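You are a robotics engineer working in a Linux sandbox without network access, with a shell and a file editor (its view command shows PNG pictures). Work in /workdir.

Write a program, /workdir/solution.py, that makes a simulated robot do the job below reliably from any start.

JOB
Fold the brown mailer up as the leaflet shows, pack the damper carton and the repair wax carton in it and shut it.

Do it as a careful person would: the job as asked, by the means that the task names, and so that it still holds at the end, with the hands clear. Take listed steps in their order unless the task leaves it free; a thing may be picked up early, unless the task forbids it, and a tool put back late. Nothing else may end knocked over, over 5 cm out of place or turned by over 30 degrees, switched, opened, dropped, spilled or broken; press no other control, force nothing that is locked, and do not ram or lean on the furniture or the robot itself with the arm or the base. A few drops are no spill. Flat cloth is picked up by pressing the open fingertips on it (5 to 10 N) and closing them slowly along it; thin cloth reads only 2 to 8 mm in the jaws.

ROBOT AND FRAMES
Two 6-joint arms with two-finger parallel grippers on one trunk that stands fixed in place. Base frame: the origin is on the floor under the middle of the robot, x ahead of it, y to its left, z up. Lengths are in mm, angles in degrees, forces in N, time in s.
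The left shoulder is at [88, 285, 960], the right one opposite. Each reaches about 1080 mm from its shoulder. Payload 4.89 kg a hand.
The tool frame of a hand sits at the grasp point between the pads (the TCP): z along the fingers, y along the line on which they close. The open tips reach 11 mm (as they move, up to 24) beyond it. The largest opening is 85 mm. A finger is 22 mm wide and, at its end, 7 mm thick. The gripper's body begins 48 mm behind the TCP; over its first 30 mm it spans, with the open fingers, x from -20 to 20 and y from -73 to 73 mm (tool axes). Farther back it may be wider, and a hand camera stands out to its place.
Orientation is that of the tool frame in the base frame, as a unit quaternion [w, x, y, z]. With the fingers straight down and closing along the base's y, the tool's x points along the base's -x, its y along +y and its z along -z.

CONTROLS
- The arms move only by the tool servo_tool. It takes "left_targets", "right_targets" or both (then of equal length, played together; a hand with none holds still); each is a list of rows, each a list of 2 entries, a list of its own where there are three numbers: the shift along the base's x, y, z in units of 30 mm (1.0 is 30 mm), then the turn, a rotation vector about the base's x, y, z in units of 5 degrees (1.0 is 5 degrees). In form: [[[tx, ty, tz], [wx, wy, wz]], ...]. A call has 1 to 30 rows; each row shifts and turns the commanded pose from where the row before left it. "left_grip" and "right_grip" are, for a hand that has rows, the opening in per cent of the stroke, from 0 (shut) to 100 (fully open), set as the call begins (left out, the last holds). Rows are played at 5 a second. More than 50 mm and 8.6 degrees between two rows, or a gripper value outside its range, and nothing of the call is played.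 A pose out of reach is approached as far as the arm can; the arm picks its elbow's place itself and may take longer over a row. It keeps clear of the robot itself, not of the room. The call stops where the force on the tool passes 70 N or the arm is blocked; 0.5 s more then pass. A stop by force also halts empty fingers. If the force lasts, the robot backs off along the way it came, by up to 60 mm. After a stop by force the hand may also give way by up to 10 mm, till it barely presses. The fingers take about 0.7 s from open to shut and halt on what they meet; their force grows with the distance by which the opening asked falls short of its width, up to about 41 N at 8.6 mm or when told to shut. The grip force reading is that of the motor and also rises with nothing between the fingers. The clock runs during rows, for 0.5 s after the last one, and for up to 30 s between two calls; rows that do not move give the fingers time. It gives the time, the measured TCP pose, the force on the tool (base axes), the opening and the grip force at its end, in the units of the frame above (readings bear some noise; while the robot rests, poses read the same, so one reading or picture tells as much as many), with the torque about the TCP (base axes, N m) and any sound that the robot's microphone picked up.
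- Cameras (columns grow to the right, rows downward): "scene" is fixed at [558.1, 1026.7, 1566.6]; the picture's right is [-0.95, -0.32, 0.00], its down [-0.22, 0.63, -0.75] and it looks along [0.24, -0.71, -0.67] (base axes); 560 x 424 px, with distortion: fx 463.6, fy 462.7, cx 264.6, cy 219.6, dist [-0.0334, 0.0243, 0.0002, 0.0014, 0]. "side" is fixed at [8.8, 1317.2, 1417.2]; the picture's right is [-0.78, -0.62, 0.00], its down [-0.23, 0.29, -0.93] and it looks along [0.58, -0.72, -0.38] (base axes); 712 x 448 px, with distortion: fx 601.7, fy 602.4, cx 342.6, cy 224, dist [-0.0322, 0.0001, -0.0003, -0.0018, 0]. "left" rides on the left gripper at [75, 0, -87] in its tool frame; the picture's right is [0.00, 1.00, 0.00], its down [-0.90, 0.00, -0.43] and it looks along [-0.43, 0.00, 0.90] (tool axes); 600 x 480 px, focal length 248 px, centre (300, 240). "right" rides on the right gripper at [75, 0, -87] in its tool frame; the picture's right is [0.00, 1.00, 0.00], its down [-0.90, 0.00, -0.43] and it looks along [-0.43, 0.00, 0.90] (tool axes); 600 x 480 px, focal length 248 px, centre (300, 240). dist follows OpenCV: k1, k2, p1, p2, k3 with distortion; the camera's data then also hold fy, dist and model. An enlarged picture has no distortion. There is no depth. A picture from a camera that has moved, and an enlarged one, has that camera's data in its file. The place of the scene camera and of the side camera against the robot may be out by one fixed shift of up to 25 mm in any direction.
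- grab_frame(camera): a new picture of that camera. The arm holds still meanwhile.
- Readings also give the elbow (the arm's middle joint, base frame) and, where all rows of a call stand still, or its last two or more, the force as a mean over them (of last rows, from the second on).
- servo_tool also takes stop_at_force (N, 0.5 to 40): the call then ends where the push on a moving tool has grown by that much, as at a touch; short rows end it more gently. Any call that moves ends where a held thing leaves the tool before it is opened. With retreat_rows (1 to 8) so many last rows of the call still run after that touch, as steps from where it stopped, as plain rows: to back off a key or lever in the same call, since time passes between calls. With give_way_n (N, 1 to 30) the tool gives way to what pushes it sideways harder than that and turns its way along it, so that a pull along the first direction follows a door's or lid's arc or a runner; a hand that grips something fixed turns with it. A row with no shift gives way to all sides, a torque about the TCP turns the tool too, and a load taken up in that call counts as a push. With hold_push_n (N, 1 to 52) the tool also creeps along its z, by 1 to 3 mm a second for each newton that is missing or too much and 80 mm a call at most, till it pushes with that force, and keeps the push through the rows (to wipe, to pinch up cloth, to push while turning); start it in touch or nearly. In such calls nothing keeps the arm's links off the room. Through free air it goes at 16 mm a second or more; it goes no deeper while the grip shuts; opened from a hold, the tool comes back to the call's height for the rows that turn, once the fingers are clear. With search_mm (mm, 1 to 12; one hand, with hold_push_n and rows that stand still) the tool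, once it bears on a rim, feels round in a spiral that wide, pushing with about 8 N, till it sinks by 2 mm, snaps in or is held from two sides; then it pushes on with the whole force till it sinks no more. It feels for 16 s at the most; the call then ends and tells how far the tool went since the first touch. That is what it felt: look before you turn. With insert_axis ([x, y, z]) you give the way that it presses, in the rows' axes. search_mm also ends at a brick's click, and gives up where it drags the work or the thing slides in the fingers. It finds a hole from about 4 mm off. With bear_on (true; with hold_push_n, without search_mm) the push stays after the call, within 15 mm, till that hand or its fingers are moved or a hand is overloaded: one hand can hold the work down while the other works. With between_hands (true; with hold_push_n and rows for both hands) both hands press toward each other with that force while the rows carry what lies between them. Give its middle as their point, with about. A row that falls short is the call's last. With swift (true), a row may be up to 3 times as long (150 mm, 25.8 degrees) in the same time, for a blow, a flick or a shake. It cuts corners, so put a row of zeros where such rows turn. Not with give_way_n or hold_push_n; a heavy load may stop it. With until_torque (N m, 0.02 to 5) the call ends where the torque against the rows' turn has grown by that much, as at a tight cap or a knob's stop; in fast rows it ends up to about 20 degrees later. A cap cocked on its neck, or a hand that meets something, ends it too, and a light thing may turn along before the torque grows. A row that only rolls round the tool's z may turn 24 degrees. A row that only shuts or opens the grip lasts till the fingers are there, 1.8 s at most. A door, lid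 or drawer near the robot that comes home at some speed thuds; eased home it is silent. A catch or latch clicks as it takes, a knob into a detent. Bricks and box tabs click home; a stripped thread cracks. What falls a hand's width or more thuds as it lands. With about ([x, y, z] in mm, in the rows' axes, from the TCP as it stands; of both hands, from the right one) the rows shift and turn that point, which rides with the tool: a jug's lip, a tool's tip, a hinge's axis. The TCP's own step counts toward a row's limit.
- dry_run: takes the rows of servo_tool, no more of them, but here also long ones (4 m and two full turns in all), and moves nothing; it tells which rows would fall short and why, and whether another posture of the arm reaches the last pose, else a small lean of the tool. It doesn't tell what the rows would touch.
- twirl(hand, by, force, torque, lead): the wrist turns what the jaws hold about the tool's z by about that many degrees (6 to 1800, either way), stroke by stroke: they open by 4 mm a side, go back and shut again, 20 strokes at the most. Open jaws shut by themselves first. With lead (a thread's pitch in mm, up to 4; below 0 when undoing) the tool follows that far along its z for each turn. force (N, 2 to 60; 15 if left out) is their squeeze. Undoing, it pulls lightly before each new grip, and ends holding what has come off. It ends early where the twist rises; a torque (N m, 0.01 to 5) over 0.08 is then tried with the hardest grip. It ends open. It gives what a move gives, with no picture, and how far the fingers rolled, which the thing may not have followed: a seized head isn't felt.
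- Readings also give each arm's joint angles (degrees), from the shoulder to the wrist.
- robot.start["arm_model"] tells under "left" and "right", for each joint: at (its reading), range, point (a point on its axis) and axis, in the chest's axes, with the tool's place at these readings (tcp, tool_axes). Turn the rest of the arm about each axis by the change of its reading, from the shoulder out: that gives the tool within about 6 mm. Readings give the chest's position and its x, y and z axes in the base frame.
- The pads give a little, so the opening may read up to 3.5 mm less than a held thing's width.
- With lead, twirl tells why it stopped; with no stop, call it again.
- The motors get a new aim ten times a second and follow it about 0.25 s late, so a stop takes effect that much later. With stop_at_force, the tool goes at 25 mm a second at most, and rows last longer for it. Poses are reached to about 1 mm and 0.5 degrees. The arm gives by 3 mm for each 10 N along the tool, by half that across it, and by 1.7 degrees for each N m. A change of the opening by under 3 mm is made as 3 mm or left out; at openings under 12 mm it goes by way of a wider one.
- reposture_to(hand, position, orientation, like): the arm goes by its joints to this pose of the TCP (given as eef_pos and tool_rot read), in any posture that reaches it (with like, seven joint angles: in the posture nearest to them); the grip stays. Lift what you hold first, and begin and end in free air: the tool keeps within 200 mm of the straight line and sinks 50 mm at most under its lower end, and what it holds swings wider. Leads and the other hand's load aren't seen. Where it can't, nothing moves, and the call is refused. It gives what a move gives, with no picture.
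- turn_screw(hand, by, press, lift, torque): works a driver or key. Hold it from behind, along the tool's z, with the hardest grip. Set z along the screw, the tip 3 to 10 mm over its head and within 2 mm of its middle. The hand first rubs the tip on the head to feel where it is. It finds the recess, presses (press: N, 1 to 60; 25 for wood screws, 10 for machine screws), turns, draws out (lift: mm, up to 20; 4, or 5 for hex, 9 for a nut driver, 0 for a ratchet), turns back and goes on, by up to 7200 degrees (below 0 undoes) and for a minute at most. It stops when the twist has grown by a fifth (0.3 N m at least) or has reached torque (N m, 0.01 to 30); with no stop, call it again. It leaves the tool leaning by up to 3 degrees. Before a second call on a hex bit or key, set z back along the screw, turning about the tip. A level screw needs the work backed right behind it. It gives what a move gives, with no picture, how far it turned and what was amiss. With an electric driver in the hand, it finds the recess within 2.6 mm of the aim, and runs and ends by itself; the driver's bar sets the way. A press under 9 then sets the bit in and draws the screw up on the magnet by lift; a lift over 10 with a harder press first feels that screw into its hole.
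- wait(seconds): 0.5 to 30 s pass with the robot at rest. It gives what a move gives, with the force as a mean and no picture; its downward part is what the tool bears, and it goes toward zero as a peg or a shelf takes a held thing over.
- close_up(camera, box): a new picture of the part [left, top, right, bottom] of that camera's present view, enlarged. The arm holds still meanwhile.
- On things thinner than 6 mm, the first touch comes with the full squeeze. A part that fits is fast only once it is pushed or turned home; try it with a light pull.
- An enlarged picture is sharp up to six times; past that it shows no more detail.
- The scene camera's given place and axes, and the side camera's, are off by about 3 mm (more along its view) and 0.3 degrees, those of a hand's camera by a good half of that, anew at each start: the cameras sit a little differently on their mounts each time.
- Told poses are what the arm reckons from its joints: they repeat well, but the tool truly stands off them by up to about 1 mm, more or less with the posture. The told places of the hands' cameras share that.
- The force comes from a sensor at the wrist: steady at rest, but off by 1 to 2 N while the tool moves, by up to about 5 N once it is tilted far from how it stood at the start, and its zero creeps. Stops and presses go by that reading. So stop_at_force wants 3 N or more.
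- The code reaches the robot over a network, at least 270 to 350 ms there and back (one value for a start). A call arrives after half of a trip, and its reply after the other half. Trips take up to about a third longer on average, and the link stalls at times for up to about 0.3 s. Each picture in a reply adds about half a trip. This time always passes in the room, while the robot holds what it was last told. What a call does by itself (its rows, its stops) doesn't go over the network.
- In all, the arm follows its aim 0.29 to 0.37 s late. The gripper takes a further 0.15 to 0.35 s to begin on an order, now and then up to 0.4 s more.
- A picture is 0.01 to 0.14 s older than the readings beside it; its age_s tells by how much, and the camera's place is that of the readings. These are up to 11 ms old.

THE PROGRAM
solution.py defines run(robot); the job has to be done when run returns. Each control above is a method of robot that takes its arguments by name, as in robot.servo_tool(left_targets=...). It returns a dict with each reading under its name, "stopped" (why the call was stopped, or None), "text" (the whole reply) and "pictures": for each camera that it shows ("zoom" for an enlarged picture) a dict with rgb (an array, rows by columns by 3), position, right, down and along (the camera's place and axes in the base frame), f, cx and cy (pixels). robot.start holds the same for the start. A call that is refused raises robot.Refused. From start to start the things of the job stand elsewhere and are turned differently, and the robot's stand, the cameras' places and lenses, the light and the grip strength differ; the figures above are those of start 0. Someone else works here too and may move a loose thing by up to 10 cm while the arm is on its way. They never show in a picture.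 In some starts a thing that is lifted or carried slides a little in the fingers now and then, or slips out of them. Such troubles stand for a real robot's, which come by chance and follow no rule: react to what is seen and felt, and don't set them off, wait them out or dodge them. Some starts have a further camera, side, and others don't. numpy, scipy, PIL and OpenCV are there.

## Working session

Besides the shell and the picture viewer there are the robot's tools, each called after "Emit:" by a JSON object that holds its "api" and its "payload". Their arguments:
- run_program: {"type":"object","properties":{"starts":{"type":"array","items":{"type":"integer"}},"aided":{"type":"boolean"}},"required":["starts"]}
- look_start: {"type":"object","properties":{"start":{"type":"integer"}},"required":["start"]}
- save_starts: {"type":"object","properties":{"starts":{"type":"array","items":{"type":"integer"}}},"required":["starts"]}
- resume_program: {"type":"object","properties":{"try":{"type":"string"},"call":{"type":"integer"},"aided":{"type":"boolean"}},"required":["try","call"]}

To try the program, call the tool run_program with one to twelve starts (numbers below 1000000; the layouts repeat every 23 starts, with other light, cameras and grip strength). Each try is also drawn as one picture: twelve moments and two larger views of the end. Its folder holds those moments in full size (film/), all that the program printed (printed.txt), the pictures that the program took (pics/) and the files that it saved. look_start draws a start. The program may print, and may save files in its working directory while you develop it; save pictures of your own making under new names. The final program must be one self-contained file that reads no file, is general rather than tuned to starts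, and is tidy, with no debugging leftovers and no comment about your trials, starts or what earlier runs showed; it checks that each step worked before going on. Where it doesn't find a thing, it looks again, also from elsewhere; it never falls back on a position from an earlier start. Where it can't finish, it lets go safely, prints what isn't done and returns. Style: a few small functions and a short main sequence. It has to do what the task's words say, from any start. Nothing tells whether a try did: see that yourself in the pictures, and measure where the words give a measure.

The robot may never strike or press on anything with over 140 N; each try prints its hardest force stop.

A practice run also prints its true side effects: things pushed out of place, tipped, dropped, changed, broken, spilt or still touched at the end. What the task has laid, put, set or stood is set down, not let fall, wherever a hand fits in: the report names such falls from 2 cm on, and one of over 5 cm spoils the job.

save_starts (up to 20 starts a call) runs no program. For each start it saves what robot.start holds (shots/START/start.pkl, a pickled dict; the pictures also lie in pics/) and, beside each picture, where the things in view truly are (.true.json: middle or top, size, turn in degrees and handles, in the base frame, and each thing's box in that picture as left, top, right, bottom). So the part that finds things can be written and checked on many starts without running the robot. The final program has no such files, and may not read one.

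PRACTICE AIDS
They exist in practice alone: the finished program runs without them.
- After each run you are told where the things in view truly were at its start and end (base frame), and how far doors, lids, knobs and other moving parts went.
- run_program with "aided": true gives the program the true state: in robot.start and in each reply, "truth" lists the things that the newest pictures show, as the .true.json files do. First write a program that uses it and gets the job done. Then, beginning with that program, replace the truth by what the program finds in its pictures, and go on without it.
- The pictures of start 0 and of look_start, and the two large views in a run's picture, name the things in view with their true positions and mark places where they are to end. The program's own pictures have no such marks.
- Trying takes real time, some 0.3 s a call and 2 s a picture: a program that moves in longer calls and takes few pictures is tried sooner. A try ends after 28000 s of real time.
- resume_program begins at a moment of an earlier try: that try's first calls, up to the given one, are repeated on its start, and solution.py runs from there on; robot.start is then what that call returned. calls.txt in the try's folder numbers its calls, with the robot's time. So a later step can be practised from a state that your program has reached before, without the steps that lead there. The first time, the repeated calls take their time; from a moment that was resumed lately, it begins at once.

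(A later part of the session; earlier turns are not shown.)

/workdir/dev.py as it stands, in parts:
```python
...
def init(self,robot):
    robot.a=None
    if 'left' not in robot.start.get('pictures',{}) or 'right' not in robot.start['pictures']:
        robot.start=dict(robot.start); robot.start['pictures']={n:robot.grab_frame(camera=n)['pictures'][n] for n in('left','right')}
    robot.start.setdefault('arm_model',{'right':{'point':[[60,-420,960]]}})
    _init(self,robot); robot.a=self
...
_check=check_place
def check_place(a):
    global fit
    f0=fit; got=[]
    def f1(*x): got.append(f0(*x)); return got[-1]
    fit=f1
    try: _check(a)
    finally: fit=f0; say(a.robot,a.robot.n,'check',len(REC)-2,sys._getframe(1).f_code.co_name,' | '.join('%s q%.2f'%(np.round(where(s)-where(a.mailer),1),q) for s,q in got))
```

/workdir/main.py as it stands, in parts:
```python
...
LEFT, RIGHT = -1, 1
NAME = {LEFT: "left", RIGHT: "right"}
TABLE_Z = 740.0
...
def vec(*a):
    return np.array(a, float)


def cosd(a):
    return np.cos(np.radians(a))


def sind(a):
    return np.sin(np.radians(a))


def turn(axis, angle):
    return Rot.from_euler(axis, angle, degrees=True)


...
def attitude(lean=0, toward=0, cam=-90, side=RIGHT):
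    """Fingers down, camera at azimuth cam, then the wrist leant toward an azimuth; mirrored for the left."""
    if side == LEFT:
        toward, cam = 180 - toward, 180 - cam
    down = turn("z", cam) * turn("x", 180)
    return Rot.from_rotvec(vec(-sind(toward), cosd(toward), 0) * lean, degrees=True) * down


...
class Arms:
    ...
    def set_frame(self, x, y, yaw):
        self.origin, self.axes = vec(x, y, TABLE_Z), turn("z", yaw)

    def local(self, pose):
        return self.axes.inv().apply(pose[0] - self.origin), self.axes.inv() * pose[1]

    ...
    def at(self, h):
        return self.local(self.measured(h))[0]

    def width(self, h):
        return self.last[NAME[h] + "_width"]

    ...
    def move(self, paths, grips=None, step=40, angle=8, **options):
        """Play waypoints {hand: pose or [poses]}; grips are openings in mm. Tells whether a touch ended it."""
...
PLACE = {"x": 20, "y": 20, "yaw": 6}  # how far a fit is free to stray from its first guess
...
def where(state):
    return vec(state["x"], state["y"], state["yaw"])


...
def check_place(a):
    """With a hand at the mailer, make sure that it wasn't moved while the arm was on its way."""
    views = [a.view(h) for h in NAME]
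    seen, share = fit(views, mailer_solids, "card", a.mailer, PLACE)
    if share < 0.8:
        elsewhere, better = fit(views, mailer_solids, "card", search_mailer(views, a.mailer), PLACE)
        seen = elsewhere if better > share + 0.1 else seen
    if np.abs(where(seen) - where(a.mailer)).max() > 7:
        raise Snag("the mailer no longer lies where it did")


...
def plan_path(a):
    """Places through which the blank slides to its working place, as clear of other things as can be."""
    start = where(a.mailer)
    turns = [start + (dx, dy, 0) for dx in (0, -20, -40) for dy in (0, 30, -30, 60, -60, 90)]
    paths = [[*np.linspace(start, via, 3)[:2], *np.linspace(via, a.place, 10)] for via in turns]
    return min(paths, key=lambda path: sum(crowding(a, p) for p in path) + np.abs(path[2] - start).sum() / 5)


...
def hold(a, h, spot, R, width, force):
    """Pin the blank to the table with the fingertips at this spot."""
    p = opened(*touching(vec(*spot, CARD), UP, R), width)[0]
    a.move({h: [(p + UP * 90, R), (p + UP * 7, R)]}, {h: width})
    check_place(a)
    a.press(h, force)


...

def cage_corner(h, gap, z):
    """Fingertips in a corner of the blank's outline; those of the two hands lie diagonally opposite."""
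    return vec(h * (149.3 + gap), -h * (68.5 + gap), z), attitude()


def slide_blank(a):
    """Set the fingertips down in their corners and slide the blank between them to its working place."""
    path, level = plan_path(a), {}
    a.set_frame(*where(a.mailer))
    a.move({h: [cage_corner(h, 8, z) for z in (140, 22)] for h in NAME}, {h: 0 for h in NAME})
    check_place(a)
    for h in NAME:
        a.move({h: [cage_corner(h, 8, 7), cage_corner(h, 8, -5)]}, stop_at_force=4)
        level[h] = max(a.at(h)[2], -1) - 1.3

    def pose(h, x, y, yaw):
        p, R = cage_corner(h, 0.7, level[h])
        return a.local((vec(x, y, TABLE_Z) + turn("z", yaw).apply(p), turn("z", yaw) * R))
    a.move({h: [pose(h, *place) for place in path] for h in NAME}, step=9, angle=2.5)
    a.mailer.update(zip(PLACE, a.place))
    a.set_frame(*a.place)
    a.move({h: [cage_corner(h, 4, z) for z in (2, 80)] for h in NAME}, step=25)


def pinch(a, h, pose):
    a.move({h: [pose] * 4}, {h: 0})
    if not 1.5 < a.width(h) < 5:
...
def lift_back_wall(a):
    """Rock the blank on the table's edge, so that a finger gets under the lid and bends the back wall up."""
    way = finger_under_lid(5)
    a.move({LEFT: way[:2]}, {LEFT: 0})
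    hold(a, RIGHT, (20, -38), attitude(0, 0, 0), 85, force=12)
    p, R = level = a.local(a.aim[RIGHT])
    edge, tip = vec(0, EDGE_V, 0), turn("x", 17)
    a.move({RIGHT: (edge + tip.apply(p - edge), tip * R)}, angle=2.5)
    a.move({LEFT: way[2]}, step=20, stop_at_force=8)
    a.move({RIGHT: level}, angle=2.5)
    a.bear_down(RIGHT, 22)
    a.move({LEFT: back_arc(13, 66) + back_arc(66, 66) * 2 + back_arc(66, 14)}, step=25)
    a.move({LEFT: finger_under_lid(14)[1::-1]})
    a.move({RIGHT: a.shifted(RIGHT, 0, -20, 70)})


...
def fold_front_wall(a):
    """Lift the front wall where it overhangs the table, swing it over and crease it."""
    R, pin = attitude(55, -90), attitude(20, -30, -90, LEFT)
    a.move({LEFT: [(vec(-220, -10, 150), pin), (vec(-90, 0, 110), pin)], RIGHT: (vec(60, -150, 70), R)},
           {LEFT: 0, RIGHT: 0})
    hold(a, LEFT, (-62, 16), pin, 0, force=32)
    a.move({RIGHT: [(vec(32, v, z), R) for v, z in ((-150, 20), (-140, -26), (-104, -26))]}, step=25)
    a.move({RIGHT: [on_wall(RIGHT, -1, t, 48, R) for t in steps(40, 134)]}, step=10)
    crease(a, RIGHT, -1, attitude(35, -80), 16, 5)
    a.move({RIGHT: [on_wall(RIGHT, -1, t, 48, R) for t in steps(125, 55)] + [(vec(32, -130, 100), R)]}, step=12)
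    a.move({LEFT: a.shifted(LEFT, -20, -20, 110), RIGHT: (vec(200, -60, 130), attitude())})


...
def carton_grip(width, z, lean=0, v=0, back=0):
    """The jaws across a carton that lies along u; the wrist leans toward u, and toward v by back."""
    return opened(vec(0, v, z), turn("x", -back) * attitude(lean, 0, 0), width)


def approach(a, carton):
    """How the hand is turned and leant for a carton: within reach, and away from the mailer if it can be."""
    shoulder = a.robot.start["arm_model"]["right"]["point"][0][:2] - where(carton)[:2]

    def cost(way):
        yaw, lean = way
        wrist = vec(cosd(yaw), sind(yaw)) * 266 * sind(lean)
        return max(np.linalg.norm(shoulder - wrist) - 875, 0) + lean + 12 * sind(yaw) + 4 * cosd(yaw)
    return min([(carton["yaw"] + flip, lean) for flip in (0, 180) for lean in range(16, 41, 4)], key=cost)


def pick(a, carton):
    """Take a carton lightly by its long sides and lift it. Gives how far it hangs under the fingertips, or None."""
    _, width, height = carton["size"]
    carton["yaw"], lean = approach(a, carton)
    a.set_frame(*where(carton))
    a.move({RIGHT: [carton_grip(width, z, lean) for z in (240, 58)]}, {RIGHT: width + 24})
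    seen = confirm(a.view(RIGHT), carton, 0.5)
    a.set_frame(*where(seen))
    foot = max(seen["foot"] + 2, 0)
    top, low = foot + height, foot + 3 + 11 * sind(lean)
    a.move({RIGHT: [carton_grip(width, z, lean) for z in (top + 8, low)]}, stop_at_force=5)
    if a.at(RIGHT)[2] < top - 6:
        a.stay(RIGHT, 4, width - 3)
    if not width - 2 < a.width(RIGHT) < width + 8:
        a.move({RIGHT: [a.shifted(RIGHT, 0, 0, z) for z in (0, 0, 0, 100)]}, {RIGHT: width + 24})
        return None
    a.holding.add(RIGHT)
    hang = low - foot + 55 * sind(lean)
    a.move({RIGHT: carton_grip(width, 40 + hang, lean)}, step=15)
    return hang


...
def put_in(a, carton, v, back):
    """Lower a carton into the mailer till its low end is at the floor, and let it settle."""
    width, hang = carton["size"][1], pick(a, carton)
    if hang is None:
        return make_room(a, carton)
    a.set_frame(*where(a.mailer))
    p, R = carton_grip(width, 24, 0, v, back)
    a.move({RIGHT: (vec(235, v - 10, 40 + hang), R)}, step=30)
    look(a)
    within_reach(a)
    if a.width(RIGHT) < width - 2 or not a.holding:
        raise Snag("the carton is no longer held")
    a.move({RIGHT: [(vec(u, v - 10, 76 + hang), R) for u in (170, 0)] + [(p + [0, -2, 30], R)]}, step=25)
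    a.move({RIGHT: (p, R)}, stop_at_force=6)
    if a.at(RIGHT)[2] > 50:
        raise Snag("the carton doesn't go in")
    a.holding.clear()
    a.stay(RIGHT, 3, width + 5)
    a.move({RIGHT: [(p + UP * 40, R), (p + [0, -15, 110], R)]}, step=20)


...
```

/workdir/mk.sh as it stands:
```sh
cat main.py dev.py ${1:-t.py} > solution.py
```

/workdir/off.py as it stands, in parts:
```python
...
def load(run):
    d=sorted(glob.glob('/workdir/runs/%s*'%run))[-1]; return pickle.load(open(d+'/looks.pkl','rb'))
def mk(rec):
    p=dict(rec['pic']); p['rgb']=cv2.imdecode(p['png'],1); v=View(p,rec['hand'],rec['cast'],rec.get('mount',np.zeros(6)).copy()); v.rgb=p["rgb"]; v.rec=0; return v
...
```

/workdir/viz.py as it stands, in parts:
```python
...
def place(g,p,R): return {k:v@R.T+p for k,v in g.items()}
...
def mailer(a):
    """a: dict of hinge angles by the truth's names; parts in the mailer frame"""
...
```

```bash
cd /workdir && cp main.py old/main058.py && cat > sub.py <<'E'
def sub(f,*pairs):
    s=open(f).read()
    for a,b in pairs:
        assert s.count(a)==1,(f,a,s.count(a)); s=s.replace(a,b)
    open(f,'w').write(s)
E
python3 - <<'E'
from sub import sub
sub('main.py',
('''    def width(self, h):
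''','''    def from_shoulder(self, h, point):
        """How far this point of the work frame lies from the arm's upright axis."""
        shoulder = self.robot.start["arm_model"][NAME[h]]["point"][0]
        return np.linalg.norm((self.origin + self.axes.apply(point) - shoulder)[:2])

    def width(self, h):
'''),
('''def cage_corner(h, gap, z):
    """Fingertips in a corner of the blank's outline; those of the two hands lie diagonally opposite."""
    return vec(h * (149.3 + gap), -h * (68.5 + gap), z), attitude()


def slide_blank(a):
    """Set the fingertips down in their corners and slide the blank between them to its working place."""
    path, level = plan_path(a), {}
    a.set_frame(*where(a.mailer))
    a.move({h: [cage_corner(h, 8, z) for z in (140, 22)] for h in NAME}, {h: 0 for h in NAME})
    check_place(a)
    for h in NAME:
        a.move({h: [cage_corner(h, 8, 7), cage_corner(h, 8, -5)]}, stop_at_force=4)
        level[h] = max(a.at(h)[2], -1) - 1.3

    def pose(h, x, y, yaw):
        p, R = cage_corner(h, 0.7, level[h])
        return a.local((vec(x, y, TABLE_Z) + turn("z", yaw).apply(p), turn("z", yaw) * R))
    a.move({h: [pose(h, *place) for place in path] for h in NAME}, step=9, angle=2.5)
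    a.mailer.update(zip(PLACE, a.place))
    a.set_frame(*a.place)
    a.move({h: [cage_corner(h, 4, z) for z in (2, 80)] for h in NAME}, step=25)
''','''def slide_blank(a):
    """Set the fingertips down in opposite notches of the blank's outline, and slide it to its working place."""
    def notch(h, gap, z):
        return vec(h * (149.3 + gap), diagonal * h * (68.5 + gap), z), attitude()

    def moved(h, x, y, yaw):
        p, R = notch(h, 0.7, level[h])
        return a.local((vec(x, y, TABLE_Z) + turn("z", yaw).apply(p), turn("z", yaw) * R))
    path, level = plan_path(a), {}
    a.set_frame(*where(a.mailer))
    diagonal = -1 if a.from_shoulder(LEFT, vec(-157, 76, 0)) < 900 else 1
    a.move({h: [notch(h, 8, z) for z in (140, 22)] for h in NAME}, {h: 0 for h in NAME})
    check_place(a)
    for h in NAME:
        a.move({h: [notch(h, 8, 7), notch(h, 8, -5)]}, stop_at_force=4)
        level[h] = max(a.at(h)[2], -1) - 1.3
    a.move({h: [moved(h, *place) for place in path] for h in NAME}, step=9, angle=2.5)
    a.mailer.update(zip(PLACE, a.place))
    a.set_frame(*a.place)
    a.move({h: [notch(h, 4, z) for z in (2, 80)] for h in NAME}, step=25)
'''),
('''    a.move({LEFT: way[:2]}, {LEFT: 0})
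    hold(a, RIGHT, (20, -38), attitude(0, 0, 0), 85, force=12)
''','''    hold(a, RIGHT, (20, -38), attitude(0, 0, 0), 85, force=12)
    a.move({LEFT: way[:2]}, {LEFT: 0})
'''),
('''    a.move({LEFT: [(vec(-220, -10, 150), pin), (vec(-90, 0, 110), pin)], RIGHT: (vec(60, -150, 70), R)},
           {LEFT: 0, RIGHT: 0})
    hold(a, LEFT, (-62, 16), pin, 0, force=32)
''','''    a.move({LEFT: [(vec(-220, -10, 150), pin), (vec(-90, 0, 110), pin)]}, {LEFT: 0})
    hold(a, LEFT, (-62, 16), pin, 0, force=32)
    a.move({RIGHT: (vec(60, -150, 70), R)}, {RIGHT: 0})
'''),
('''        seen = elsewhere if better > share + 0.1 else seen
''','''        seen = elsewhere if better > max(share + 0.1, 0.3) else seen
'''),
('''    shoulder = a.robot.start["arm_model"]["right"]["point"][0][:2] - where(carton)[:2]

    def cost(way):
        yaw, lean = way
        wrist = vec(cosd(yaw), sind(yaw)) * 266 * sind(lean)
        return max(np.linalg.norm(shoulder - wrist) - 875, 0) + lean + 12 * sind(yaw) + 4 * cosd(yaw)
    return''','''    def cost(way):
        yaw, lean = way
        wrist = vec(cosd(yaw), sind(yaw), 0) * 266 * sind(lean)
        return max(a.from_shoulder(RIGHT, wrist) - 875, 0) + lean + 12 * sind(yaw) + 4 * cosd(yaw)
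    a.set_frame(carton["x"], carton["y"], 0)
    return'''),
('''def pick(a, carton):''','''def pick(a, carton, lean):'''),
('''    carton["yaw"], lean = approach(a, carton)
    a.set_frame(*where(carton))
''','''    a.set_frame(*where(carton))
'''),
('''    """Lower a carton into the mailer till its low end is at the floor, and let it settle."""
    width, hang = carton["size"][1], pick(a, carton)
''','''    """Lower a carton into the mailer, a little aslant so that its low end reaches the floor, and let it settle."""
    carton["yaw"], lean = approach(a, carton)
    width, hang = carton["size"][1], pick(a, carton, lean)
'''),
('''carton_grip(width, 24, 0, v, back)''','''carton_grip(width, 24, min(lean - 16, 16), v, back)'''))
sub('dev.py',("{'right':{'point':[[60,-420,960]]}}","{'right':{'point':[[60,-420,960]]},'left':{'point':[[60,420,960]]}}"))
E
sh mk.sh; awk 'length>120{print FILENAME": "FNR": "length}' main.py
python3 -c "
import pickle,glob
s=pickle.load(open(glob.glob('shots/*/start.pkl')[0],'rb')); print([s['arm_model'][n]['point'][0] for n in('left','right')],s['arm_model']['left']['axis'][0])"
cat > w4.py <<'E'
exec(open('off.py').read())
rng=np.random.default_rng(0); res={}
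for run in('058_start44','058_start40'):
    REC,LOOKS=load(run)
    for m in re.finditer(r'# \d+ check (\d+) (\w+)',open(glob.glob('runs/'+run)[0]+'/trace.txt').read()):
        k=int(m[1]); vs={h:mk(REC[k+i]) for i,h in enumerate(NAME)}
        class A: view=staticmethod(lambda h:vs[h])
        for d in(15,40,90):
            t=rng.uniform(0,360); A.mailer=dict(REC[k]['mailer']); A.mailer['x']+=d*cosd(t); A.mailer['y']+=d*sind(t); A.mailer['yaw']+=rng.uniform(-1,1)*d/5
            try: _check(A); hit=0
            except Snag: hit=1
            res.setdefault((m[2],d),[]).append(hit)
print({k:'%d/%d'%(sum(v),len(v)) for k,v in res.items()})
E
python3 w4.py
```

```text
[[60.0, 420.0, 0.0], [60.0, -420.0, 0.0]] [0.0, 0.0, -1.0]
{('slide_blank', 15): '2/2', ('slide_blank', 40): '2/2', ('slide_blank', 90): '2/2', ('hold', 15): '6/6', ('hold', 40): '6/6', ('hold', 90): '5/6', ('take_hold', 15): '14/14', ('take_hold', 40): '14/14', ('take_hold', 90): '13/14', ('steady', 15): '10/10', ('steady', 40): '9/10', ('steady', 90): '8/10'}
```

```bash
cd /workdir && python3 - <<'E'
from sub import sub
sub('main.py',('''        seen = elsewhere if better > max(share + 0.1, 0.3) else seen
    if np.abs(''','''        seen = elsewhere if better > share + 0.1 else seen
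    if share < 0.25 or np.abs('''))
E
sh mk.sh; python3 w4.py
```

```text
{('slide_blank', 15): '2/2', ('slide_blank', 40): '2/2', ('slide_blank', 90): '2/2', ('hold', 15): '6/6', ('hold', 40): '6/6', ('hold', 90): '6/6', ('take_hold', 15): '14/14', ('take_hold', 40): '14/14', ('take_hold', 90): '14/14', ('steady', 15): '10/10', ('steady', 40): '10/10', ('steady', 90): '10/10'}
```

Emit:
{"api": "run_program", "payload": {"starts": [66,63,55,56,58,53], "aided": true}}

```text
start 66: the program ran to its end; ended at 835 s after 348 calls; force stops 0; side effects: none; picture: runs/059_start66/film.png
truly, at the start (base frame, mm): brown mailer middle [774.0, 100.0, 741.0], turned -137.0 degrees; damper carton middle [745.0, -256.0, 761.0], turned 134.0 degrees; brown mailer inside top [776.0, 98.0, 743.0], turned -137.0 degrees; repair wax carton middle [687.0, -311.0, 760.0], turned 134.0 degrees; spares board middle [722.0, -278.0, 746.0], turned 134.0 degrees; brown mailer right front ear middle [631.0, 85.0, 741.0], turned to -0.0 degrees (shut 90.0, open 0.0); brown mailer front wall middle [714.0, 164.0, 741.0], turned to 0.0 degrees (shut 90.0, open 0.0); brown mailer right outer wall middle [683.0, 15.0, 741.0], turned to -0.0 degrees (shut 90.0, open 0.0); brown mailer right wall top middle [657.0, -9.0, 741.0], turned to 0.0 degrees (shut 90.0, open 0.0); brown mailer right inner wall middle [632.0, -33.0, 741.0], turned to 0.0 degrees (shut 90.0, open 0.0); brown mailer left front ear middle [798.0, 242.0, 741.0], turned to -0.0 degrees (shut 90.0, open 0.0); brown mailer right back ear middle [749.0, -41.0, 741.0], turned to 0.0 degrees (shut 90.0, open 0.0); brown mailer right lid wing middle [817.0, -99.0, 741.0], turned to 0.0 degrees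 (shut 90.0, open 0.0)
truly, at the end (base frame, mm): brown mailer middle [663.0, 181.0, 741.0], turned -89.0 degrees; damper carton middle [690.0, 180.0, 752.0], turned 87.0 degrees; brown mailer inside top [667.0, 181.0, 743.0], turned -89.0 degrees; repair wax carton middle [643.0, 179.0, 751.0], turned 90.0 degrees; brown mailer left wall top middle [662.0, 271.0, 805.0], turned to 80.4 degrees (shut 90.0, open 0.0); brown mailer right wall top middle [663.0, 91.0, 805.0], turned to 80.6 degrees (shut 90.0, open 0.0); brown mailer right lid wing middle [664.0, 99.0, 780.0], turned to 90.0 degrees (shut 90.0, open 0.0); brown mailer left lid wing middle [662.0, 262.0, 780.0], turned to 91.8 degrees (shut 90.0, open 0.0); brown mailer right outer wall middle [664.0, 88.0, 773.0], turned to 89.6 degrees (shut 90.0, open 0.0); brown mailer left outer wall middle [662.0, 275.0, 773.0], turned to 89.6 degrees (shut 90.0, open 0.0); brown mailer left inner wall middle [662.0, 268.0, 775.0], turned to 98.8 degrees (shut 90.0, open 0.0); brown mailer right front ear middle [632.0, 91.0, 772.0], turned to 89.5 degrees (shut 90.0, open 0.0); brown mailer right inner wall middle [663.0, 95.0, 775.0], turned to 98.7 degrees (shut 90.0, open 0.0); brown mailer left front ear middle [630.0, 271.0, 772.0], turned to 89.5 degrees (shut 90.0, open 0.0); brown mailer left back ear middle [693.0, 272.0, 771.0], turned to 89.5 degrees (shut 90.0, open 0.0); brown mailer right back ear middle [694.0, 91.0, 771.0], turned to 89.5 degrees (shut 90.0, open 0.0)
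truly, parts that move: brown mailer right front ear turns from 90 (shut) to 0 (open) degrees: -0 at the start, -39.1 to 114.9 on the way, 89.5 at the end; brown mailer front wall turns from 90 (shut) to 0 (open) degrees: 0 at the start, -10.8 to 150 on the way, 89.3 at the end; brown mailer right outer wall turns from 90 (shut) to 0 (open) degrees: -0 at the start, -0 to 90.3 on the way, 89.6 at the end; brown mailer right wall top turns from 90 (shut) to 0 (open) degrees: 0 at the start, 0 to 99.1 on the way, 80.6 at the end; brown mailer right inner wall turns from 90 (shut) to 0 (open) degrees: 0 at the start, 0 to 106.7 on the way, 98.7 at the end; brown mailer left front ear turns from 90 (shut) to 0 (open) degrees: -0 at the start, -39.1 to 117.2 on the way, 89.5 at the end; brown mailer right back ear turns from 90 (shut) to 0 (open) degrees: 0 at the start, -78.9 to 120.5 on the way, 89.5 at the end; brown mailer right lid wing turns from 90 (shut) to 0 (open) degrees: 0 at the start, 0 to 156.3 on the way, 90 at the end

start 63: the program ran to its end; ended at 825 s after 359 calls; force stops 0; side effects: none; picture: runs/059_start63/film.png
truly, at the start (base frame, mm): brown mailer middle [780.0, 240.0, 741.0], turned -107.0 degrees; damper carton middle [890.0, -60.0, 761.0], turned -112.0 degrees; brown mailer inside top [784.0, 238.0, 743.0], turned -107.0 degrees; repair wax carton middle [964.0, -90.0, 760.0], turned -112.0 degrees; brown mailer left front ear middle [730.0, 375.0, 741.0], turned to -0.0 degrees (shut 90.0, open 0.0); brown mailer front wall middle [696.0, 265.0, 741.0], turned to 0.0 degrees (shut 90.0, open 0.0); brown mailer left outer wall middle [816.0, 359.0, 741.0], turned to -0.0 degrees (shut 90.0, open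 0.0); brown mailer left wall top middle [826.0, 393.0, 741.0], turned to 0.0 degrees (shut 90.0, open 0.0); brown mailer left inner wall middle [836.0, 425.0, 741.0], turned to 0.0 degrees (shut 90.0, open 0.0); brown mailer right front ear middle [664.0, 154.0, 741.0], turned to -0.0 degrees (shut 90.0, open 0.0); brown mailer left back ear middle [896.0, 325.0, 741.0], turned to 0.0 degrees (shut 90.0, open 0.0); brown mailer back wall middle [865.0, 214.0, 741.0], turned to -0.0 degrees (shut 90.0, open 0.0); brown mailer right outer wall middle [744.0, 120.0, 741.0], turned to -0.0 degrees (shut 90.0, open 0.0); brown mailer right wall top middle [734.0, 87.0, 741.0], turned to 0.0 degrees (shut 90.0, open 0.0); brown mailer right back ear middle [830.0, 105.0, 741.0], turned to 0.0 degrees (shut 90.0, open 0.0); brown mailer right inner wall middle [724.0, 54.0, 741.0], turned to 0.0 degrees (shut 90.0, open 0.0)
truly, at the end (base frame, mm): brown mailer middle [712.0, 185.0, 741.0], turned -90.0 degrees; damper carton middle [740.0, 183.0, 752.0], turned -93.0 degrees; brown mailer inside top [716.0, 185.0, 743.0], turned -90.0 degrees; repair wax carton middle [695.0, 181.0, 751.0], turned -90.0 degrees; brown mailer right wall top middle [712.0, 95.0, 805.0], turned to 81.1 degrees (shut 90.0, open 0.0); brown mailer left wall top middle [712.0, 275.0, 805.0], turned to 80.6 degrees (shut 90.0, open 0.0); brown mailer right lid wing middle [713.0, 103.0, 779.0], turned to 90.9 degrees (shut 90.0, open 0.0); brown mailer left lid wing middle [713.0, 266.0, 779.0], turned to 92.3 degrees (shut 90.0, open 0.0); brown mailer right outer wall middle [712.0, 91.0, 773.0], turned to 89.6 degrees (shut 90.0, open 0.0); brown mailer left outer wall middle [712.0,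 278.0, 773.0], turned to 89.6 degrees (shut 90.0, open 0.0); brown mailer right inner wall middle [712.0, 99.0, 775.0], turned to 98.1 degrees (shut 90.0, open 0.0); brown mailer left inner wall middle [712.0, 271.0, 775.0], turned to 98.7 degrees (shut 90.0, open 0.0); brown mailer right front ear middle [680.0, 95.0, 772.0], turned to 89.5 degrees (shut 90.0, open 0.0); brown mailer left front ear middle [680.0, 275.0, 772.0], turned to 89.5 degrees (shut 90.0, open 0.0); brown mailer right back ear middle [743.0, 95.0, 771.0], turned to 89.5 degrees (shut 90.0, open 0.0); brown mailer left back ear middle [743.0, 275.0, 771.0], turned to 89.5 degrees (shut 90.0, open 0.0)
truly, parts that move: brown mailer left front ear turns from 90 (shut) to 0 (open) degrees: -0 at the start, -50.3 to 118.6 on the way, 89.5 at the end; brown mailer front wall turns from 90 (shut) to 0 (open) degrees: 0 at the start, -11.2 to 152.8 on the way, 89.3 at the end; brown mailer left outer wall turns from 90 (shut) to 0 (open) degrees: -0 at the start, -0 to 90.3 on the way, 89.6 at the end; brown mailer left wall top turns from 90 (shut) to 0 (open) degrees: 0 at the start, 0 to 99 on the way, 80.6 at the end; brown mailer left inner wall turns from 90 (shut) to 0 (open) degrees: 0 at the start, 0 to 108.5 on the way, 98.7 at the end; brown mailer right front ear turns from 90 (shut) to 0 (open) degrees: -0 at the start, -50.3 to 114.3 on the way, 89.5 at the end; brown mailer left back ear turns from 90 (shut) to 0 (open) degrees: 0 at the start, -75.9 to 121 on the way, 89.5 at the end; brown mailer back wall turns from 90 (shut) to 0 (open) degrees: -0 at the start, -0.5 to 161.3 on the way, 91 at the end

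start 55: the program ran to its end; ended at 850 s after 373 calls; force stops 0; side effects: none; picture: runs/059_start55/film.png
truly, at the start (base frame, mm): brown mailer middle [709.0, 235.0, 741.0], turned -90.0 degrees; damper carton middle [816.0, -109.0, 761.0], turned 84.0 degrees; brown mailer inside top [713.0, 235.0, 743.0], turned -90.0 degrees; repair wax carton middle [737.0, -101.0, 760.0], turned 84.0 degrees; brown mailer front wall middle [621.0, 235.0, 741.0], turned to 0.0 degrees (shut 90.0, open 0.0); brown mailer left front ear middle [622.0, 350.0, 741.0], turned to -0.0 degrees (shut 90.0, open 0.0); brown mailer right front ear middle [622.0, 120.0, 741.0], turned to -0.0 degrees (shut 90.0, open 0.0); brown mailer left outer wall middle [708.0, 360.0, 741.0], turned to -0.0 degrees (shut 90.0, open 0.0); brown mailer left wall top middle [708.0, 395.0, 741.0], turned to 0.0 degrees (shut 90.0, open 0.0); brown mailer left inner wall middle [708.0, 429.0, 741.0], turned to 0.0 degrees (shut 90.0, open 0.0); brown mailer right outer wall middle [709.0, 110.0, 741.0], turned to -0.0 degrees (shut 90.0, open 0.0); brown mailer back wall middle [797.0, 235.0, 741.0], turned to -0.0 degrees (shut 90.0, open 0.0); brown mailer right wall top middle [709.0, 75.0, 741.0], turned to 0.0 degrees (shut 90.0, open 0.0); brown mailer left back ear middle [795.0, 350.0, 741.0], turned to 0.0 degrees (shut 90.0, open 0.0); brown mailer right inner wall middle [709.0, 41.0, 741.0], turned to 0.0 degrees (shut 90.0, open 0.0); brown mailer right back ear middle [796.0, 120.0, 741.0], turned to 0.0 degrees (shut 90.0, open 0.0)
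truly, at the end (base frame, mm): brown mailer middle [664.0, 203.0, 741.0], turned -88.0 degrees; damper carton middle [693.0, 203.0, 752.0], turned 90.0 degrees; brown mailer inside top [668.0, 203.0, 743.0], turned -88.0 degrees; repair wax carton middle [645.0, 201.0, 751.0], turned 92.0 degrees; brown mailer left wall top middle [661.0, 293.0, 805.0], turned to 81.1 degrees (shut 90.0, open 0.0); brown mailer right wall top middle [666.0, 113.0, 805.0], turned to 81.6 degrees (shut 90.0, open 0.0); brown mailer left lid wing middle [662.0, 284.0, 780.0], turned to 92.5 degrees (shut 90.0, open 0.0); brown mailer left outer wall middle [661.0, 297.0, 773.0], turned to 89.6 degrees (shut 90.0, open 0.0); brown mailer right lid wing middle [667.0, 121.0, 780.0], turned to 90.5 degrees (shut 90.0, open 0.0); brown mailer right outer wall middle [667.0, 110.0, 773.0], turned to 89.6 degrees (shut 90.0, open 0.0); brown mailer left inner wall middle [661.0, 289.0, 775.0], turned to 98.2 degrees (shut 90.0, open 0.0); brown mailer left front ear middle [629.0, 292.0, 772.0], turned to 89.5 degrees (shut 90.0, open 0.0); brown mailer right front ear middle [635.0, 112.0, 772.0], turned to 89.5 degrees (shut 90.0, open 0.0); brown mailer right inner wall middle [666.0, 117.0, 775.0], turned to 97.6 degrees (shut 90.0, open 0.0); brown mailer left back ear middle [692.0, 294.0, 771.0], turned to 89.5 degrees (shut 90.0, open 0.0); brown mailer right back ear middle [697.0, 114.0, 771.0], turned to 89.5 degrees (shut 90.0, open 0.0)
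truly, parts that move: brown mailer front wall turns from 90 (shut) to 0 (open) degrees: 0 at the start, -11.1 to 152.3 on the way, 89.2 at the end; brown mailer left front ear turns from 90 (shut) to 0 (open) degrees: -0 at the start, -49 to 120.4 on the way, 89.5 at the end; brown mailer right front ear turns from 90 (shut) to 0 (open) degrees: -0 at the start, -49 to 113 on the way, 89.5 at the end; brown mailer left outer wall turns from 90 (shut) to 0 (open) degrees: -0 at the start, -0 to 90.4 on the way, 89.6 at the end; brown mailer left wall top turns from 90 (shut) to 0 (open) degrees: 0 at the start, 0 to 99.1 on the way, 81.1 at the end; brown mailer left inner wall turns from 90 (shut) to 0 (open) degrees: 0 at the start, 0 to 107.3 on the way, 98.2 at the end; brown mailer right outer wall turns from 90 (shut) to 0 (open) degrees: -0 at the start, -0 to 90.4 on the way, 89.6 at the end; brown mailer back wall turns from 90 (shut) to 0 (open) degrees: -0 at the start, -0.4 to 161.3 on the way, 91.1 at the end

start 56: the program ran to its end; ended at 784 s after 349 calls; force stops 0; side effects: none; picture: runs/059_start56/film.png
truly, at the start (base frame, mm): brown mailer middle [759.0, 68.0, 741.0], turned -76.0 degrees; damper carton middle [779.0, -310.0, 761.0], turned 54.0 degrees; brown mailer inside top [763.0, 69.0, 743.0], turned -76.0 degrees; repair wax carton middle [714.0, -263.0, 760.0], turned 54.0 degrees; spares board middle [753.0, -291.0, 746.0], turned 54.0 degrees; brown mailer left front ear middle [647.0, 159.0, 741.0], turned to -0.0 degrees (shut 90.0, open 0.0); brown mailer left inner wall middle [712.0, 256.0, 741.0], turned to 0.0 degrees (shut 90.0, open 0.0); brown mailer left wall top middle [720.0,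 223.0, 741.0], turned to 0.0 degrees (shut 90.0, open 0.0); brown mailer left outer wall middle [729.0, 189.0, 741.0], turned to -0.0 degrees (shut 90.0, open 0.0); brown mailer front wall middle [674.0, 47.0, 741.0], turned to 0.0 degrees (shut 90.0, open 0.0); brown mailer right inner wall middle [806.0, -120.0, 741.0], turned to 0.0 degrees (shut 90.0, open 0.0); brown mailer right wall top middle [798.0, -87.0, 741.0], turned to 0.0 degrees (shut 90.0, open 0.0); brown mailer right front ear middle [703.0, -65.0, 741.0], turned to -0.0 degrees (shut 90.0, open 0.0); brown mailer left back ear middle [815.0, 201.0, 741.0], turned to 0.0 degrees (shut 90.0, open 0.0)
truly, at the end (base frame, mm): brown mailer middle [714.0, 180.0, 741.0], turned -90.0 degrees; damper carton middle [743.0, 180.0, 752.0], turned 89.0 degrees; brown mailer inside top [718.0, 180.0, 743.0], turned -90.0 degrees; repair wax carton middle [694.0, 179.0, 751.0], turned 90.0 degrees; brown mailer right wall top middle [713.0, 90.0, 805.0], turned to 81.3 degrees (shut 90.0, open 0.0); brown mailer left wall top middle [714.0, 270.0, 805.0], turned to 80.5 degrees (shut 90.0, open 0.0); brown mailer right lid wing middle [714.0, 98.0, 780.0], turned to 90.9 degrees (shut 90.0, open 0.0); brown mailer right outer wall middle [713.0, 86.0, 773.0], turned to 89.6 degrees (shut 90.0, open 0.0); brown mailer left lid wing middle [715.0, 262.0, 780.0], turned to 90.8 degrees (shut 90.0, open 0.0); brown mailer left outer wall middle [714.0, 273.0, 773.0], turned to 89.6 degrees (shut 90.0, open 0.0); brown mailer right inner wall middle [713.0, 94.0, 775.0], turned to 98.0 degrees (shut 90.0, open 0.0); brown mailer right front ear middle [681.0, 90.0, 772.0], turned to 89.5 degrees (shut 90.0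, open 0.0); brown mailer left inner wall middle [714.0, 266.0, 775.0], turned to 98.8 degrees (shut 90.0, open 0.0); brown mailer left front ear middle [682.0, 270.0, 772.0], turned to 89.5 degrees (shut 90.0, open 0.0); brown mailer right back ear middle [744.0, 90.0, 771.0], turned to 89.5 degrees (shut 90.0, open 0.0); brown mailer left back ear middle [745.0, 270.0, 771.0], turned to 89.5 degrees (shut 90.0, open 0.0)
truly, parts that move: brown mailer left front ear turns from 90 (shut) to 0 (open) degrees: -0 at the start, -42.2 to 115.1 on the way, 89.5 at the end; brown mailer left inner wall turns from 90 (shut) to 0 (open) degrees: 0 at the start, 0 to 100.9 on the way, 98.8 at the end; brown mailer left wall top turns from 90 (shut) to 0 (open) degrees: 0 at the start, 0 to 99 on the way, 80.5 at the end; brown mailer left outer wall turns from 90 (shut) to 0 (open) degrees: -0 at the start, -0 to 90.1 on the way, 89.6 at the end; brown mailer front wall turns from 90 (shut) to 0 (open) degrees: 0 at the start, -11.5 to 150.7 on the way, 89.3 at the end; brown mailer right inner wall turns from 90 (shut) to 0 (open) degrees: 0 at the start, 0 to 106.7 on the way, 98 at the end; brown mailer right wall top turns from 90 (shut) to 0 (open) degrees: 0 at the start, 0 to 99.3 on the way, 81.3 at the end; brown mailer right front ear turns from 90 (shut) to 0 (open) degrees: -0 at the start, -42.2 to 118.7 on the way, 89.5 at the end

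start 58: the program ran to its end; ended at 852 s after 366 calls; force stops 0; side effects: none; picture: runs/059_start58/film.png
truly, at the start (base frame, mm): brown mailer middle [732.0, 288.0, 741.0], turned -94.0 degrees; damper carton middle [756.0, -120.0, 761.0], turned -32.0 degrees; brown mailer inside top [736.0, 288.0, 743.0], turned -94.0 degrees; repair wax carton middle [798.0, -52.0, 760.0], turned -32.0 degrees; brown mailer left front ear middle [654.0, 409.0, 741.0], turned to -0.0 degrees (shut 90.0, open 0.0); brown mailer front wall middle [644.0, 295.0, 741.0], turned to -0.0 degrees (shut 90.0, open 0.0); brown mailer left outer wall middle [741.0, 413.0, 741.0], turned to -0.0 degrees (shut 90.0, open 0.0); brown mailer left wall top middle [744.0, 447.0, 741.0], turned to 0.0 degrees (shut 90.0, open 0.0); spares board middle [773.0, -93.0, 746.0], turned -32.0 degrees; brown mailer right front ear middle [637.0, 180.0, 741.0], turned to -0.0 degrees (shut 90.0, open 0.0); brown mailer left inner wall middle [746.0, 482.0, 741.0], turned to 0.0 degrees (shut 90.0, open 0.0); brown mailer right inner wall middle [717.0, 95.0, 741.0], turned to 0.0 degrees (shut 90.0, open 0.0); brown mailer right wall top middle [720.0, 129.0, 741.0], turned to 0.0 degrees (shut 90.0, open 0.0); brown mailer right outer wall middle [722.0, 163.0, 741.0], turned to -0.0 degrees (shut 90.0, open 0.0); brown mailer left back ear middle [827.0, 396.0, 741.0], turned to 0.0 degrees (shut 90.0, open 0.0); brown mailer back wall middle [820.0, 281.0, 741.0], turned to -0.0 degrees (shut 90.0, open 0.0)
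truly, at the end (base frame, mm): brown mailer middle [712.0, 190.0, 741.0], turned -89.0 degrees; damper carton middle [741.0, 191.0, 752.0], turned -92.0 degrees; brown mailer inside top [716.0, 190.0, 743.0], turned -89.0 degrees; repair wax carton middle [695.0, 191.0, 751.0], turned -90.0 degrees; brown mailer left wall top middle [711.0, 281.0, 805.0], turned to 82.3 degrees (shut 90.0, open 0.0); brown mailer right wall top middle [713.0, 100.0, 805.0], turned to 80.9 degrees (shut 90.0, open 0.0); brown mailer left lid wing middle [712.0, 272.0, 779.0], turned to 91.1 degrees (shut 90.0, open 0.0); brown mailer right lid wing middle [714.0, 109.0, 779.0], turned to 90.5 degrees (shut 90.0, open 0.0); brown mailer left outer wall middle [711.0, 284.0, 773.0], turned to 89.6 degrees (shut 90.0, open 0.0); brown mailer right outer wall middle [713.0, 97.0, 773.0], turned to 89.6 degrees (shut 90.0, open 0.0); brown mailer left inner wall middle [711.0, 277.0, 774.0], turned to 97.0 degrees (shut 90.0, open 0.0); brown mailer right inner wall middle [713.0, 104.0, 775.0], turned to 98.4 degrees (shut 90.0, open 0.0); brown mailer right front ear middle [681.0, 100.0, 772.0], turned to 89.5 degrees (shut 90.0, open 0.0); brown mailer left front ear middle [679.0, 280.0, 772.0], turned to 89.5 degrees (shut 90.0, open 0.0); brown mailer left back ear middle [742.0, 281.0, 771.0], turned to 89.5 degrees (shut 90.0, open 0.0); brown mailer right back ear middle [744.0, 101.0, 771.0], turned to 89.5 degrees (shut 90.0, open 0.0)
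truly, parts that move: brown mailer left front ear turns from 90 (shut) to 0 (open) degrees: -0 at the start, -57 to 123.5 on the way, 89.5 at the end; brown mailer front wall turns from 90 (shut) to 0 (open) degrees: -0 at the start, -11.1 to 154.7 on the way, 89.2 at the end; brown mailer left outer wall turns from 90 (shut) to 0 (open) degrees: -0 at the start, -0 to 90.2 on the way, 89.6 at the end; brown mailer left wall top turns from 90 (shut) to 0 (open) degrees: 0 at the start, 0 to 99.2 on the way, 82.3 at the end; brown mailer right front ear turns from 90 (shut) to 0 (open) degrees: -0 at the start, -57 to 113.8 on the way, 89.5 at the end; brown mailer left inner wall turns from 90 (shut) to 0 (open) degrees: 0 at the start, 0 to 108.1 on the way, 97 at the end; brown mailer right inner wall turns from 90 (shut) to 0 (open) degrees: 0 at the start, 0 to 109.4 on the way, 98.4 at the end; brown mailer right wall top turns from 90 (shut) to 0 (open) degrees: 0 at the start, 0 to 99.2 on the way, 80.9 at the end
A snag, trying to pack the repair wax carton: the carton no longer lies where it did

start 53: the program ran to its end; ended at 859 s after 357 calls; force stops 0; side effects: none; picture: runs/059_start53/film.png
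truly, at the start (base frame, mm): brown mailer middle [775.0, 204.0, 741.0], turned -126.0 degrees; damper carton middle [780.0, -50.0, 761.0], turned 143.0 degrees; brown mailer inside top [778.0, 202.0, 743.0], turned -126.0 degrees; repair wax carton middle [732.0, -114.0, 760.0], turned 143.0 degrees; spares board middle [761.0, -75.0, 746.0], turned 143.0 degrees; brown mailer right inner wall middle [662.0, 46.0, 741.0], turned to 0.0 degrees (shut 90.0, open 0.0); brown mailer front wall middle [704.0, 255.0, 741.0], turned to 0.0 degrees (shut 90.0, open 0.0); brown mailer right wall top middle [682.0, 74.0, 741.0], turned to 0.0 degrees (shut 90.0, open 0.0); brown mailer left front ear middle [772.0, 348.0, 741.0], turned to -0.0 degrees (shut 90.0, open 0.0); brown mailer right back ear middle [779.0, 60.0, 741.0], turned to 0.0 degrees (shut 90.0, open 0.0); brown mailer right front ear middle [638.0, 161.0, 741.0], turned to -0.0 degrees (shut 90.0, open 0.0); brown mailer right outer wall middle [702.0, 102.0, 741.0], turned to -0.0 degrees (shut 90.0, open 0.0); brown mailer right lid wing middle [856.0, 16.0, 741.0], turned to 0.0 degrees (shut 90.0, open 0.0); brown mailer left outer wall middle [848.0, 305.0, 741.0], turned to -0.0 degrees (shut 90.0, open 0.0); brown mailer left wall top middle [868.0, 334.0, 741.0], turned to 0.0 degrees (shut 90.0, open 0.0)
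truly, at the end (base frame, mm): brown mailer middle [665.0, 237.0, 741.0], turned -89.0 degrees; damper carton middle [694.0, 238.0, 752.0], turned 92.0 degrees; brown mailer inside top [669.0, 237.0, 743.0], turned -89.0 degrees; repair wax carton middle [647.0, 236.0, 751.0], turned 91.0 degrees; brown mailer left wall top middle [664.0, 327.0, 805.0], turned to 80.5 degrees (shut 90.0, open 0.0); brown mailer right wall top middle [666.0, 146.0, 805.0], turned to 81.0 degrees (shut 90.0, open 0.0); brown mailer left lid wing middle [665.0, 318.0, 779.0], turned to 92.2 degrees (shut 90.0, open 0.0); brown mailer left outer wall middle [664.0, 330.0, 773.0], turned to 89.6 degrees (shut 90.0, open 0.0); brown mailer right lid wing middle [667.0, 155.0, 779.0], turned to 90.9 degrees (shut 90.0, open 0.0); brown mailer left inner wall middle [664.0, 323.0, 775.0], turned to 98.7 degrees (shut 90.0, open 0.0); brown mailer right outer wall middle [666.0, 143.0, 773.0], turned to 89.6 degrees (shut 90.0, open 0.0); brown mailer left front ear middle [632.0, 326.0, 772.0], turned to 89.5 degrees (shut 90.0, open 0.0); brown mailer right inner wall middle [666.0, 150.0, 775.0], turned to 98.3 degrees (shut 90.0, open 0.0); brown mailer right front ear middle [634.0, 146.0, 772.0], turned to 89.5 degrees (shut 90.0, open 0.0); brown mailer left back ear middle [695.0, 327.0, 771.0], turned to 89.5 degrees (shut 90.0, open 0.0); brown mailer right back ear middle [697.0, 147.0, 771.0], turned to 89.5 degrees (shut 90.0, open 0.0)
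truly, parts that move: brown mailer right inner wall turns from 90 (shut) to 0 (open) degrees: 0 at the start, 0 to 110 on the way, 98.3 at the end; brown mailer front wall turns from 90 (shut) to 0 (open) degrees: 0 at the start, -11.7 to 149.8 on the way, 89.3 at the end; brown mailer right wall top turns from 90 (shut) to 0 (open) degrees: 0 at the start, 0 to 99.1 on the way, 81 at the end; brown mailer left front ear turns from 90 (shut) to 0 (open) degrees: -0 at the start, -38.7 to 115.6 on the way, 89.5 at the end; brown mailer right back ear turns from 90 (shut) to 0 (open) degrees: 0 at the start, -78.9 to 121.7 on the way, 89.5 at the end; brown mailer right front ear turns from 90 (shut) to 0 (open) degrees: -0 at the start, -38.7 to 116.7 on the way, 89.5 at the end; brown mailer right outer wall turns from 90 (shut) to 0 (open) degrees: -0 at the start, -0 to 90.4 on the way, 89.6 at the end; brown mailer right lid wing turns from 90 (shut) to 0 (open) degrees: 0 at the start, -0.3 to 156.7 on the way, 90.9 at the end
```

```bash
cd /workdir; python3 sum.py 059 | grep -v -E '(fold_back_wa|lift_back_wa|twist_wing).*left the tool' | cut -c1-200; cat > ck.py <<'E'
import glob,re,collections,sys,numpy as np
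D=collections.defaultdict(list)
for f in glob.glob('/workdir/runs/%s*/trace.txt'%sys.argv[1]):
    for l in open(f):
        m=re.match(r'# \d+ check \d+ (\w+) \[(.*?)\] q([\d.]+)(?: \| \[(.*?)\] q([\d.]+))?',l)
        if m: D[m[1]].append((np.abs(np.array(m[2].split(),float)).max(),float(m[3]),float(m[5] or 0)-float(m[3]) if m[4] and np.abs(np.array(m[4].split(),float)).max()>7 else -1))
for k,v in D.items(): v=np.array(v); print(k,len(v),'shift max %.1f'%v[:,0].max(),'q min %.2f med %.2f'%(v[:,1].min(),np.median(v[:,1])),'best rival %+.2f'%v[:,2].max())
E
python3 ck.py 059; grep -h -E 'put_in R\(0,-?[0-9]+,[0-4]?[0-9]\)' runs/059_start63/trace.txt | cut -c1-140
```

```text
== 059_start53 calls 355 looks 22 qmin 0.81 err [1.6 1.2 0.5] F34 clicks 4  dam(-0,29,11)t0 rep(1,-18,10)t0 l91 tf88 llw92 rlw91 lwt80 rwt81
== 059_start55 calls 371 looks 22 qmin 0.87 err [1.4 2.2 0.5] F33 clicks 4  dam(1,29,11)t0 rep(1,-19,10)t0 l90 tf89 llw92 rlw90 lwt81 rwt82
== 059_start56 calls 347 looks 21 qmin 0.83 err [2.3 1.9 0.5] F33 clicks 4  dam(0,29,11)t0 rep(1,-20,10)t0 l90 tf89 llw91 rlw91 lwt80 rwt81
== 059_start58 calls 364 looks 23 qmin 0.80 err [1.9 1.4 0.4] F35 clicks 4  dam(-0,29,11)t0 rep(-1,-17,10)t0 l91 tf89 llw91 rlw90 lwt82 rwt81
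A snag, trying to pack the repair wax carton: the carton no longer lies where it did
== 059_start63 calls 357 looks 22 qmin 0.77 err [1.1 1.2 0.3] F34 clicks 4  dam(2,28,11)t0 rep(4,-17,10)t0 l91 tf89 llw92 rlw91 lwt81 rwt81
   264 find_carton R(66,-9,271) M=-278,-248,1y0t0 !right hand out of reach, approached as far as the arm can: row 4 (row 4: joint 3 at its end (1 is at the shoulder); short 
== 059_start66 calls 346 looks 21 qmin 0.85 err [1.  2.2 0.5] F33 clicks 4  dam(1,27,11)t0 rep(2,-20,10)t0 l90 tf89 llw92 rlw90 lwt80 rwt81
slide_blank 6 shift max 3.1 q min 0.54 med 0.75 best rival -0.67
hold 18 shift max 1.1 q min 0.36 med 0.69 best rival -1.00
take_hold 40 shift max 1.4 q min 0.54 med 0.77 best rival -1.00
steady 30 shift max 1.3 q min 0.45 med 0.61 best rival -1.00
```

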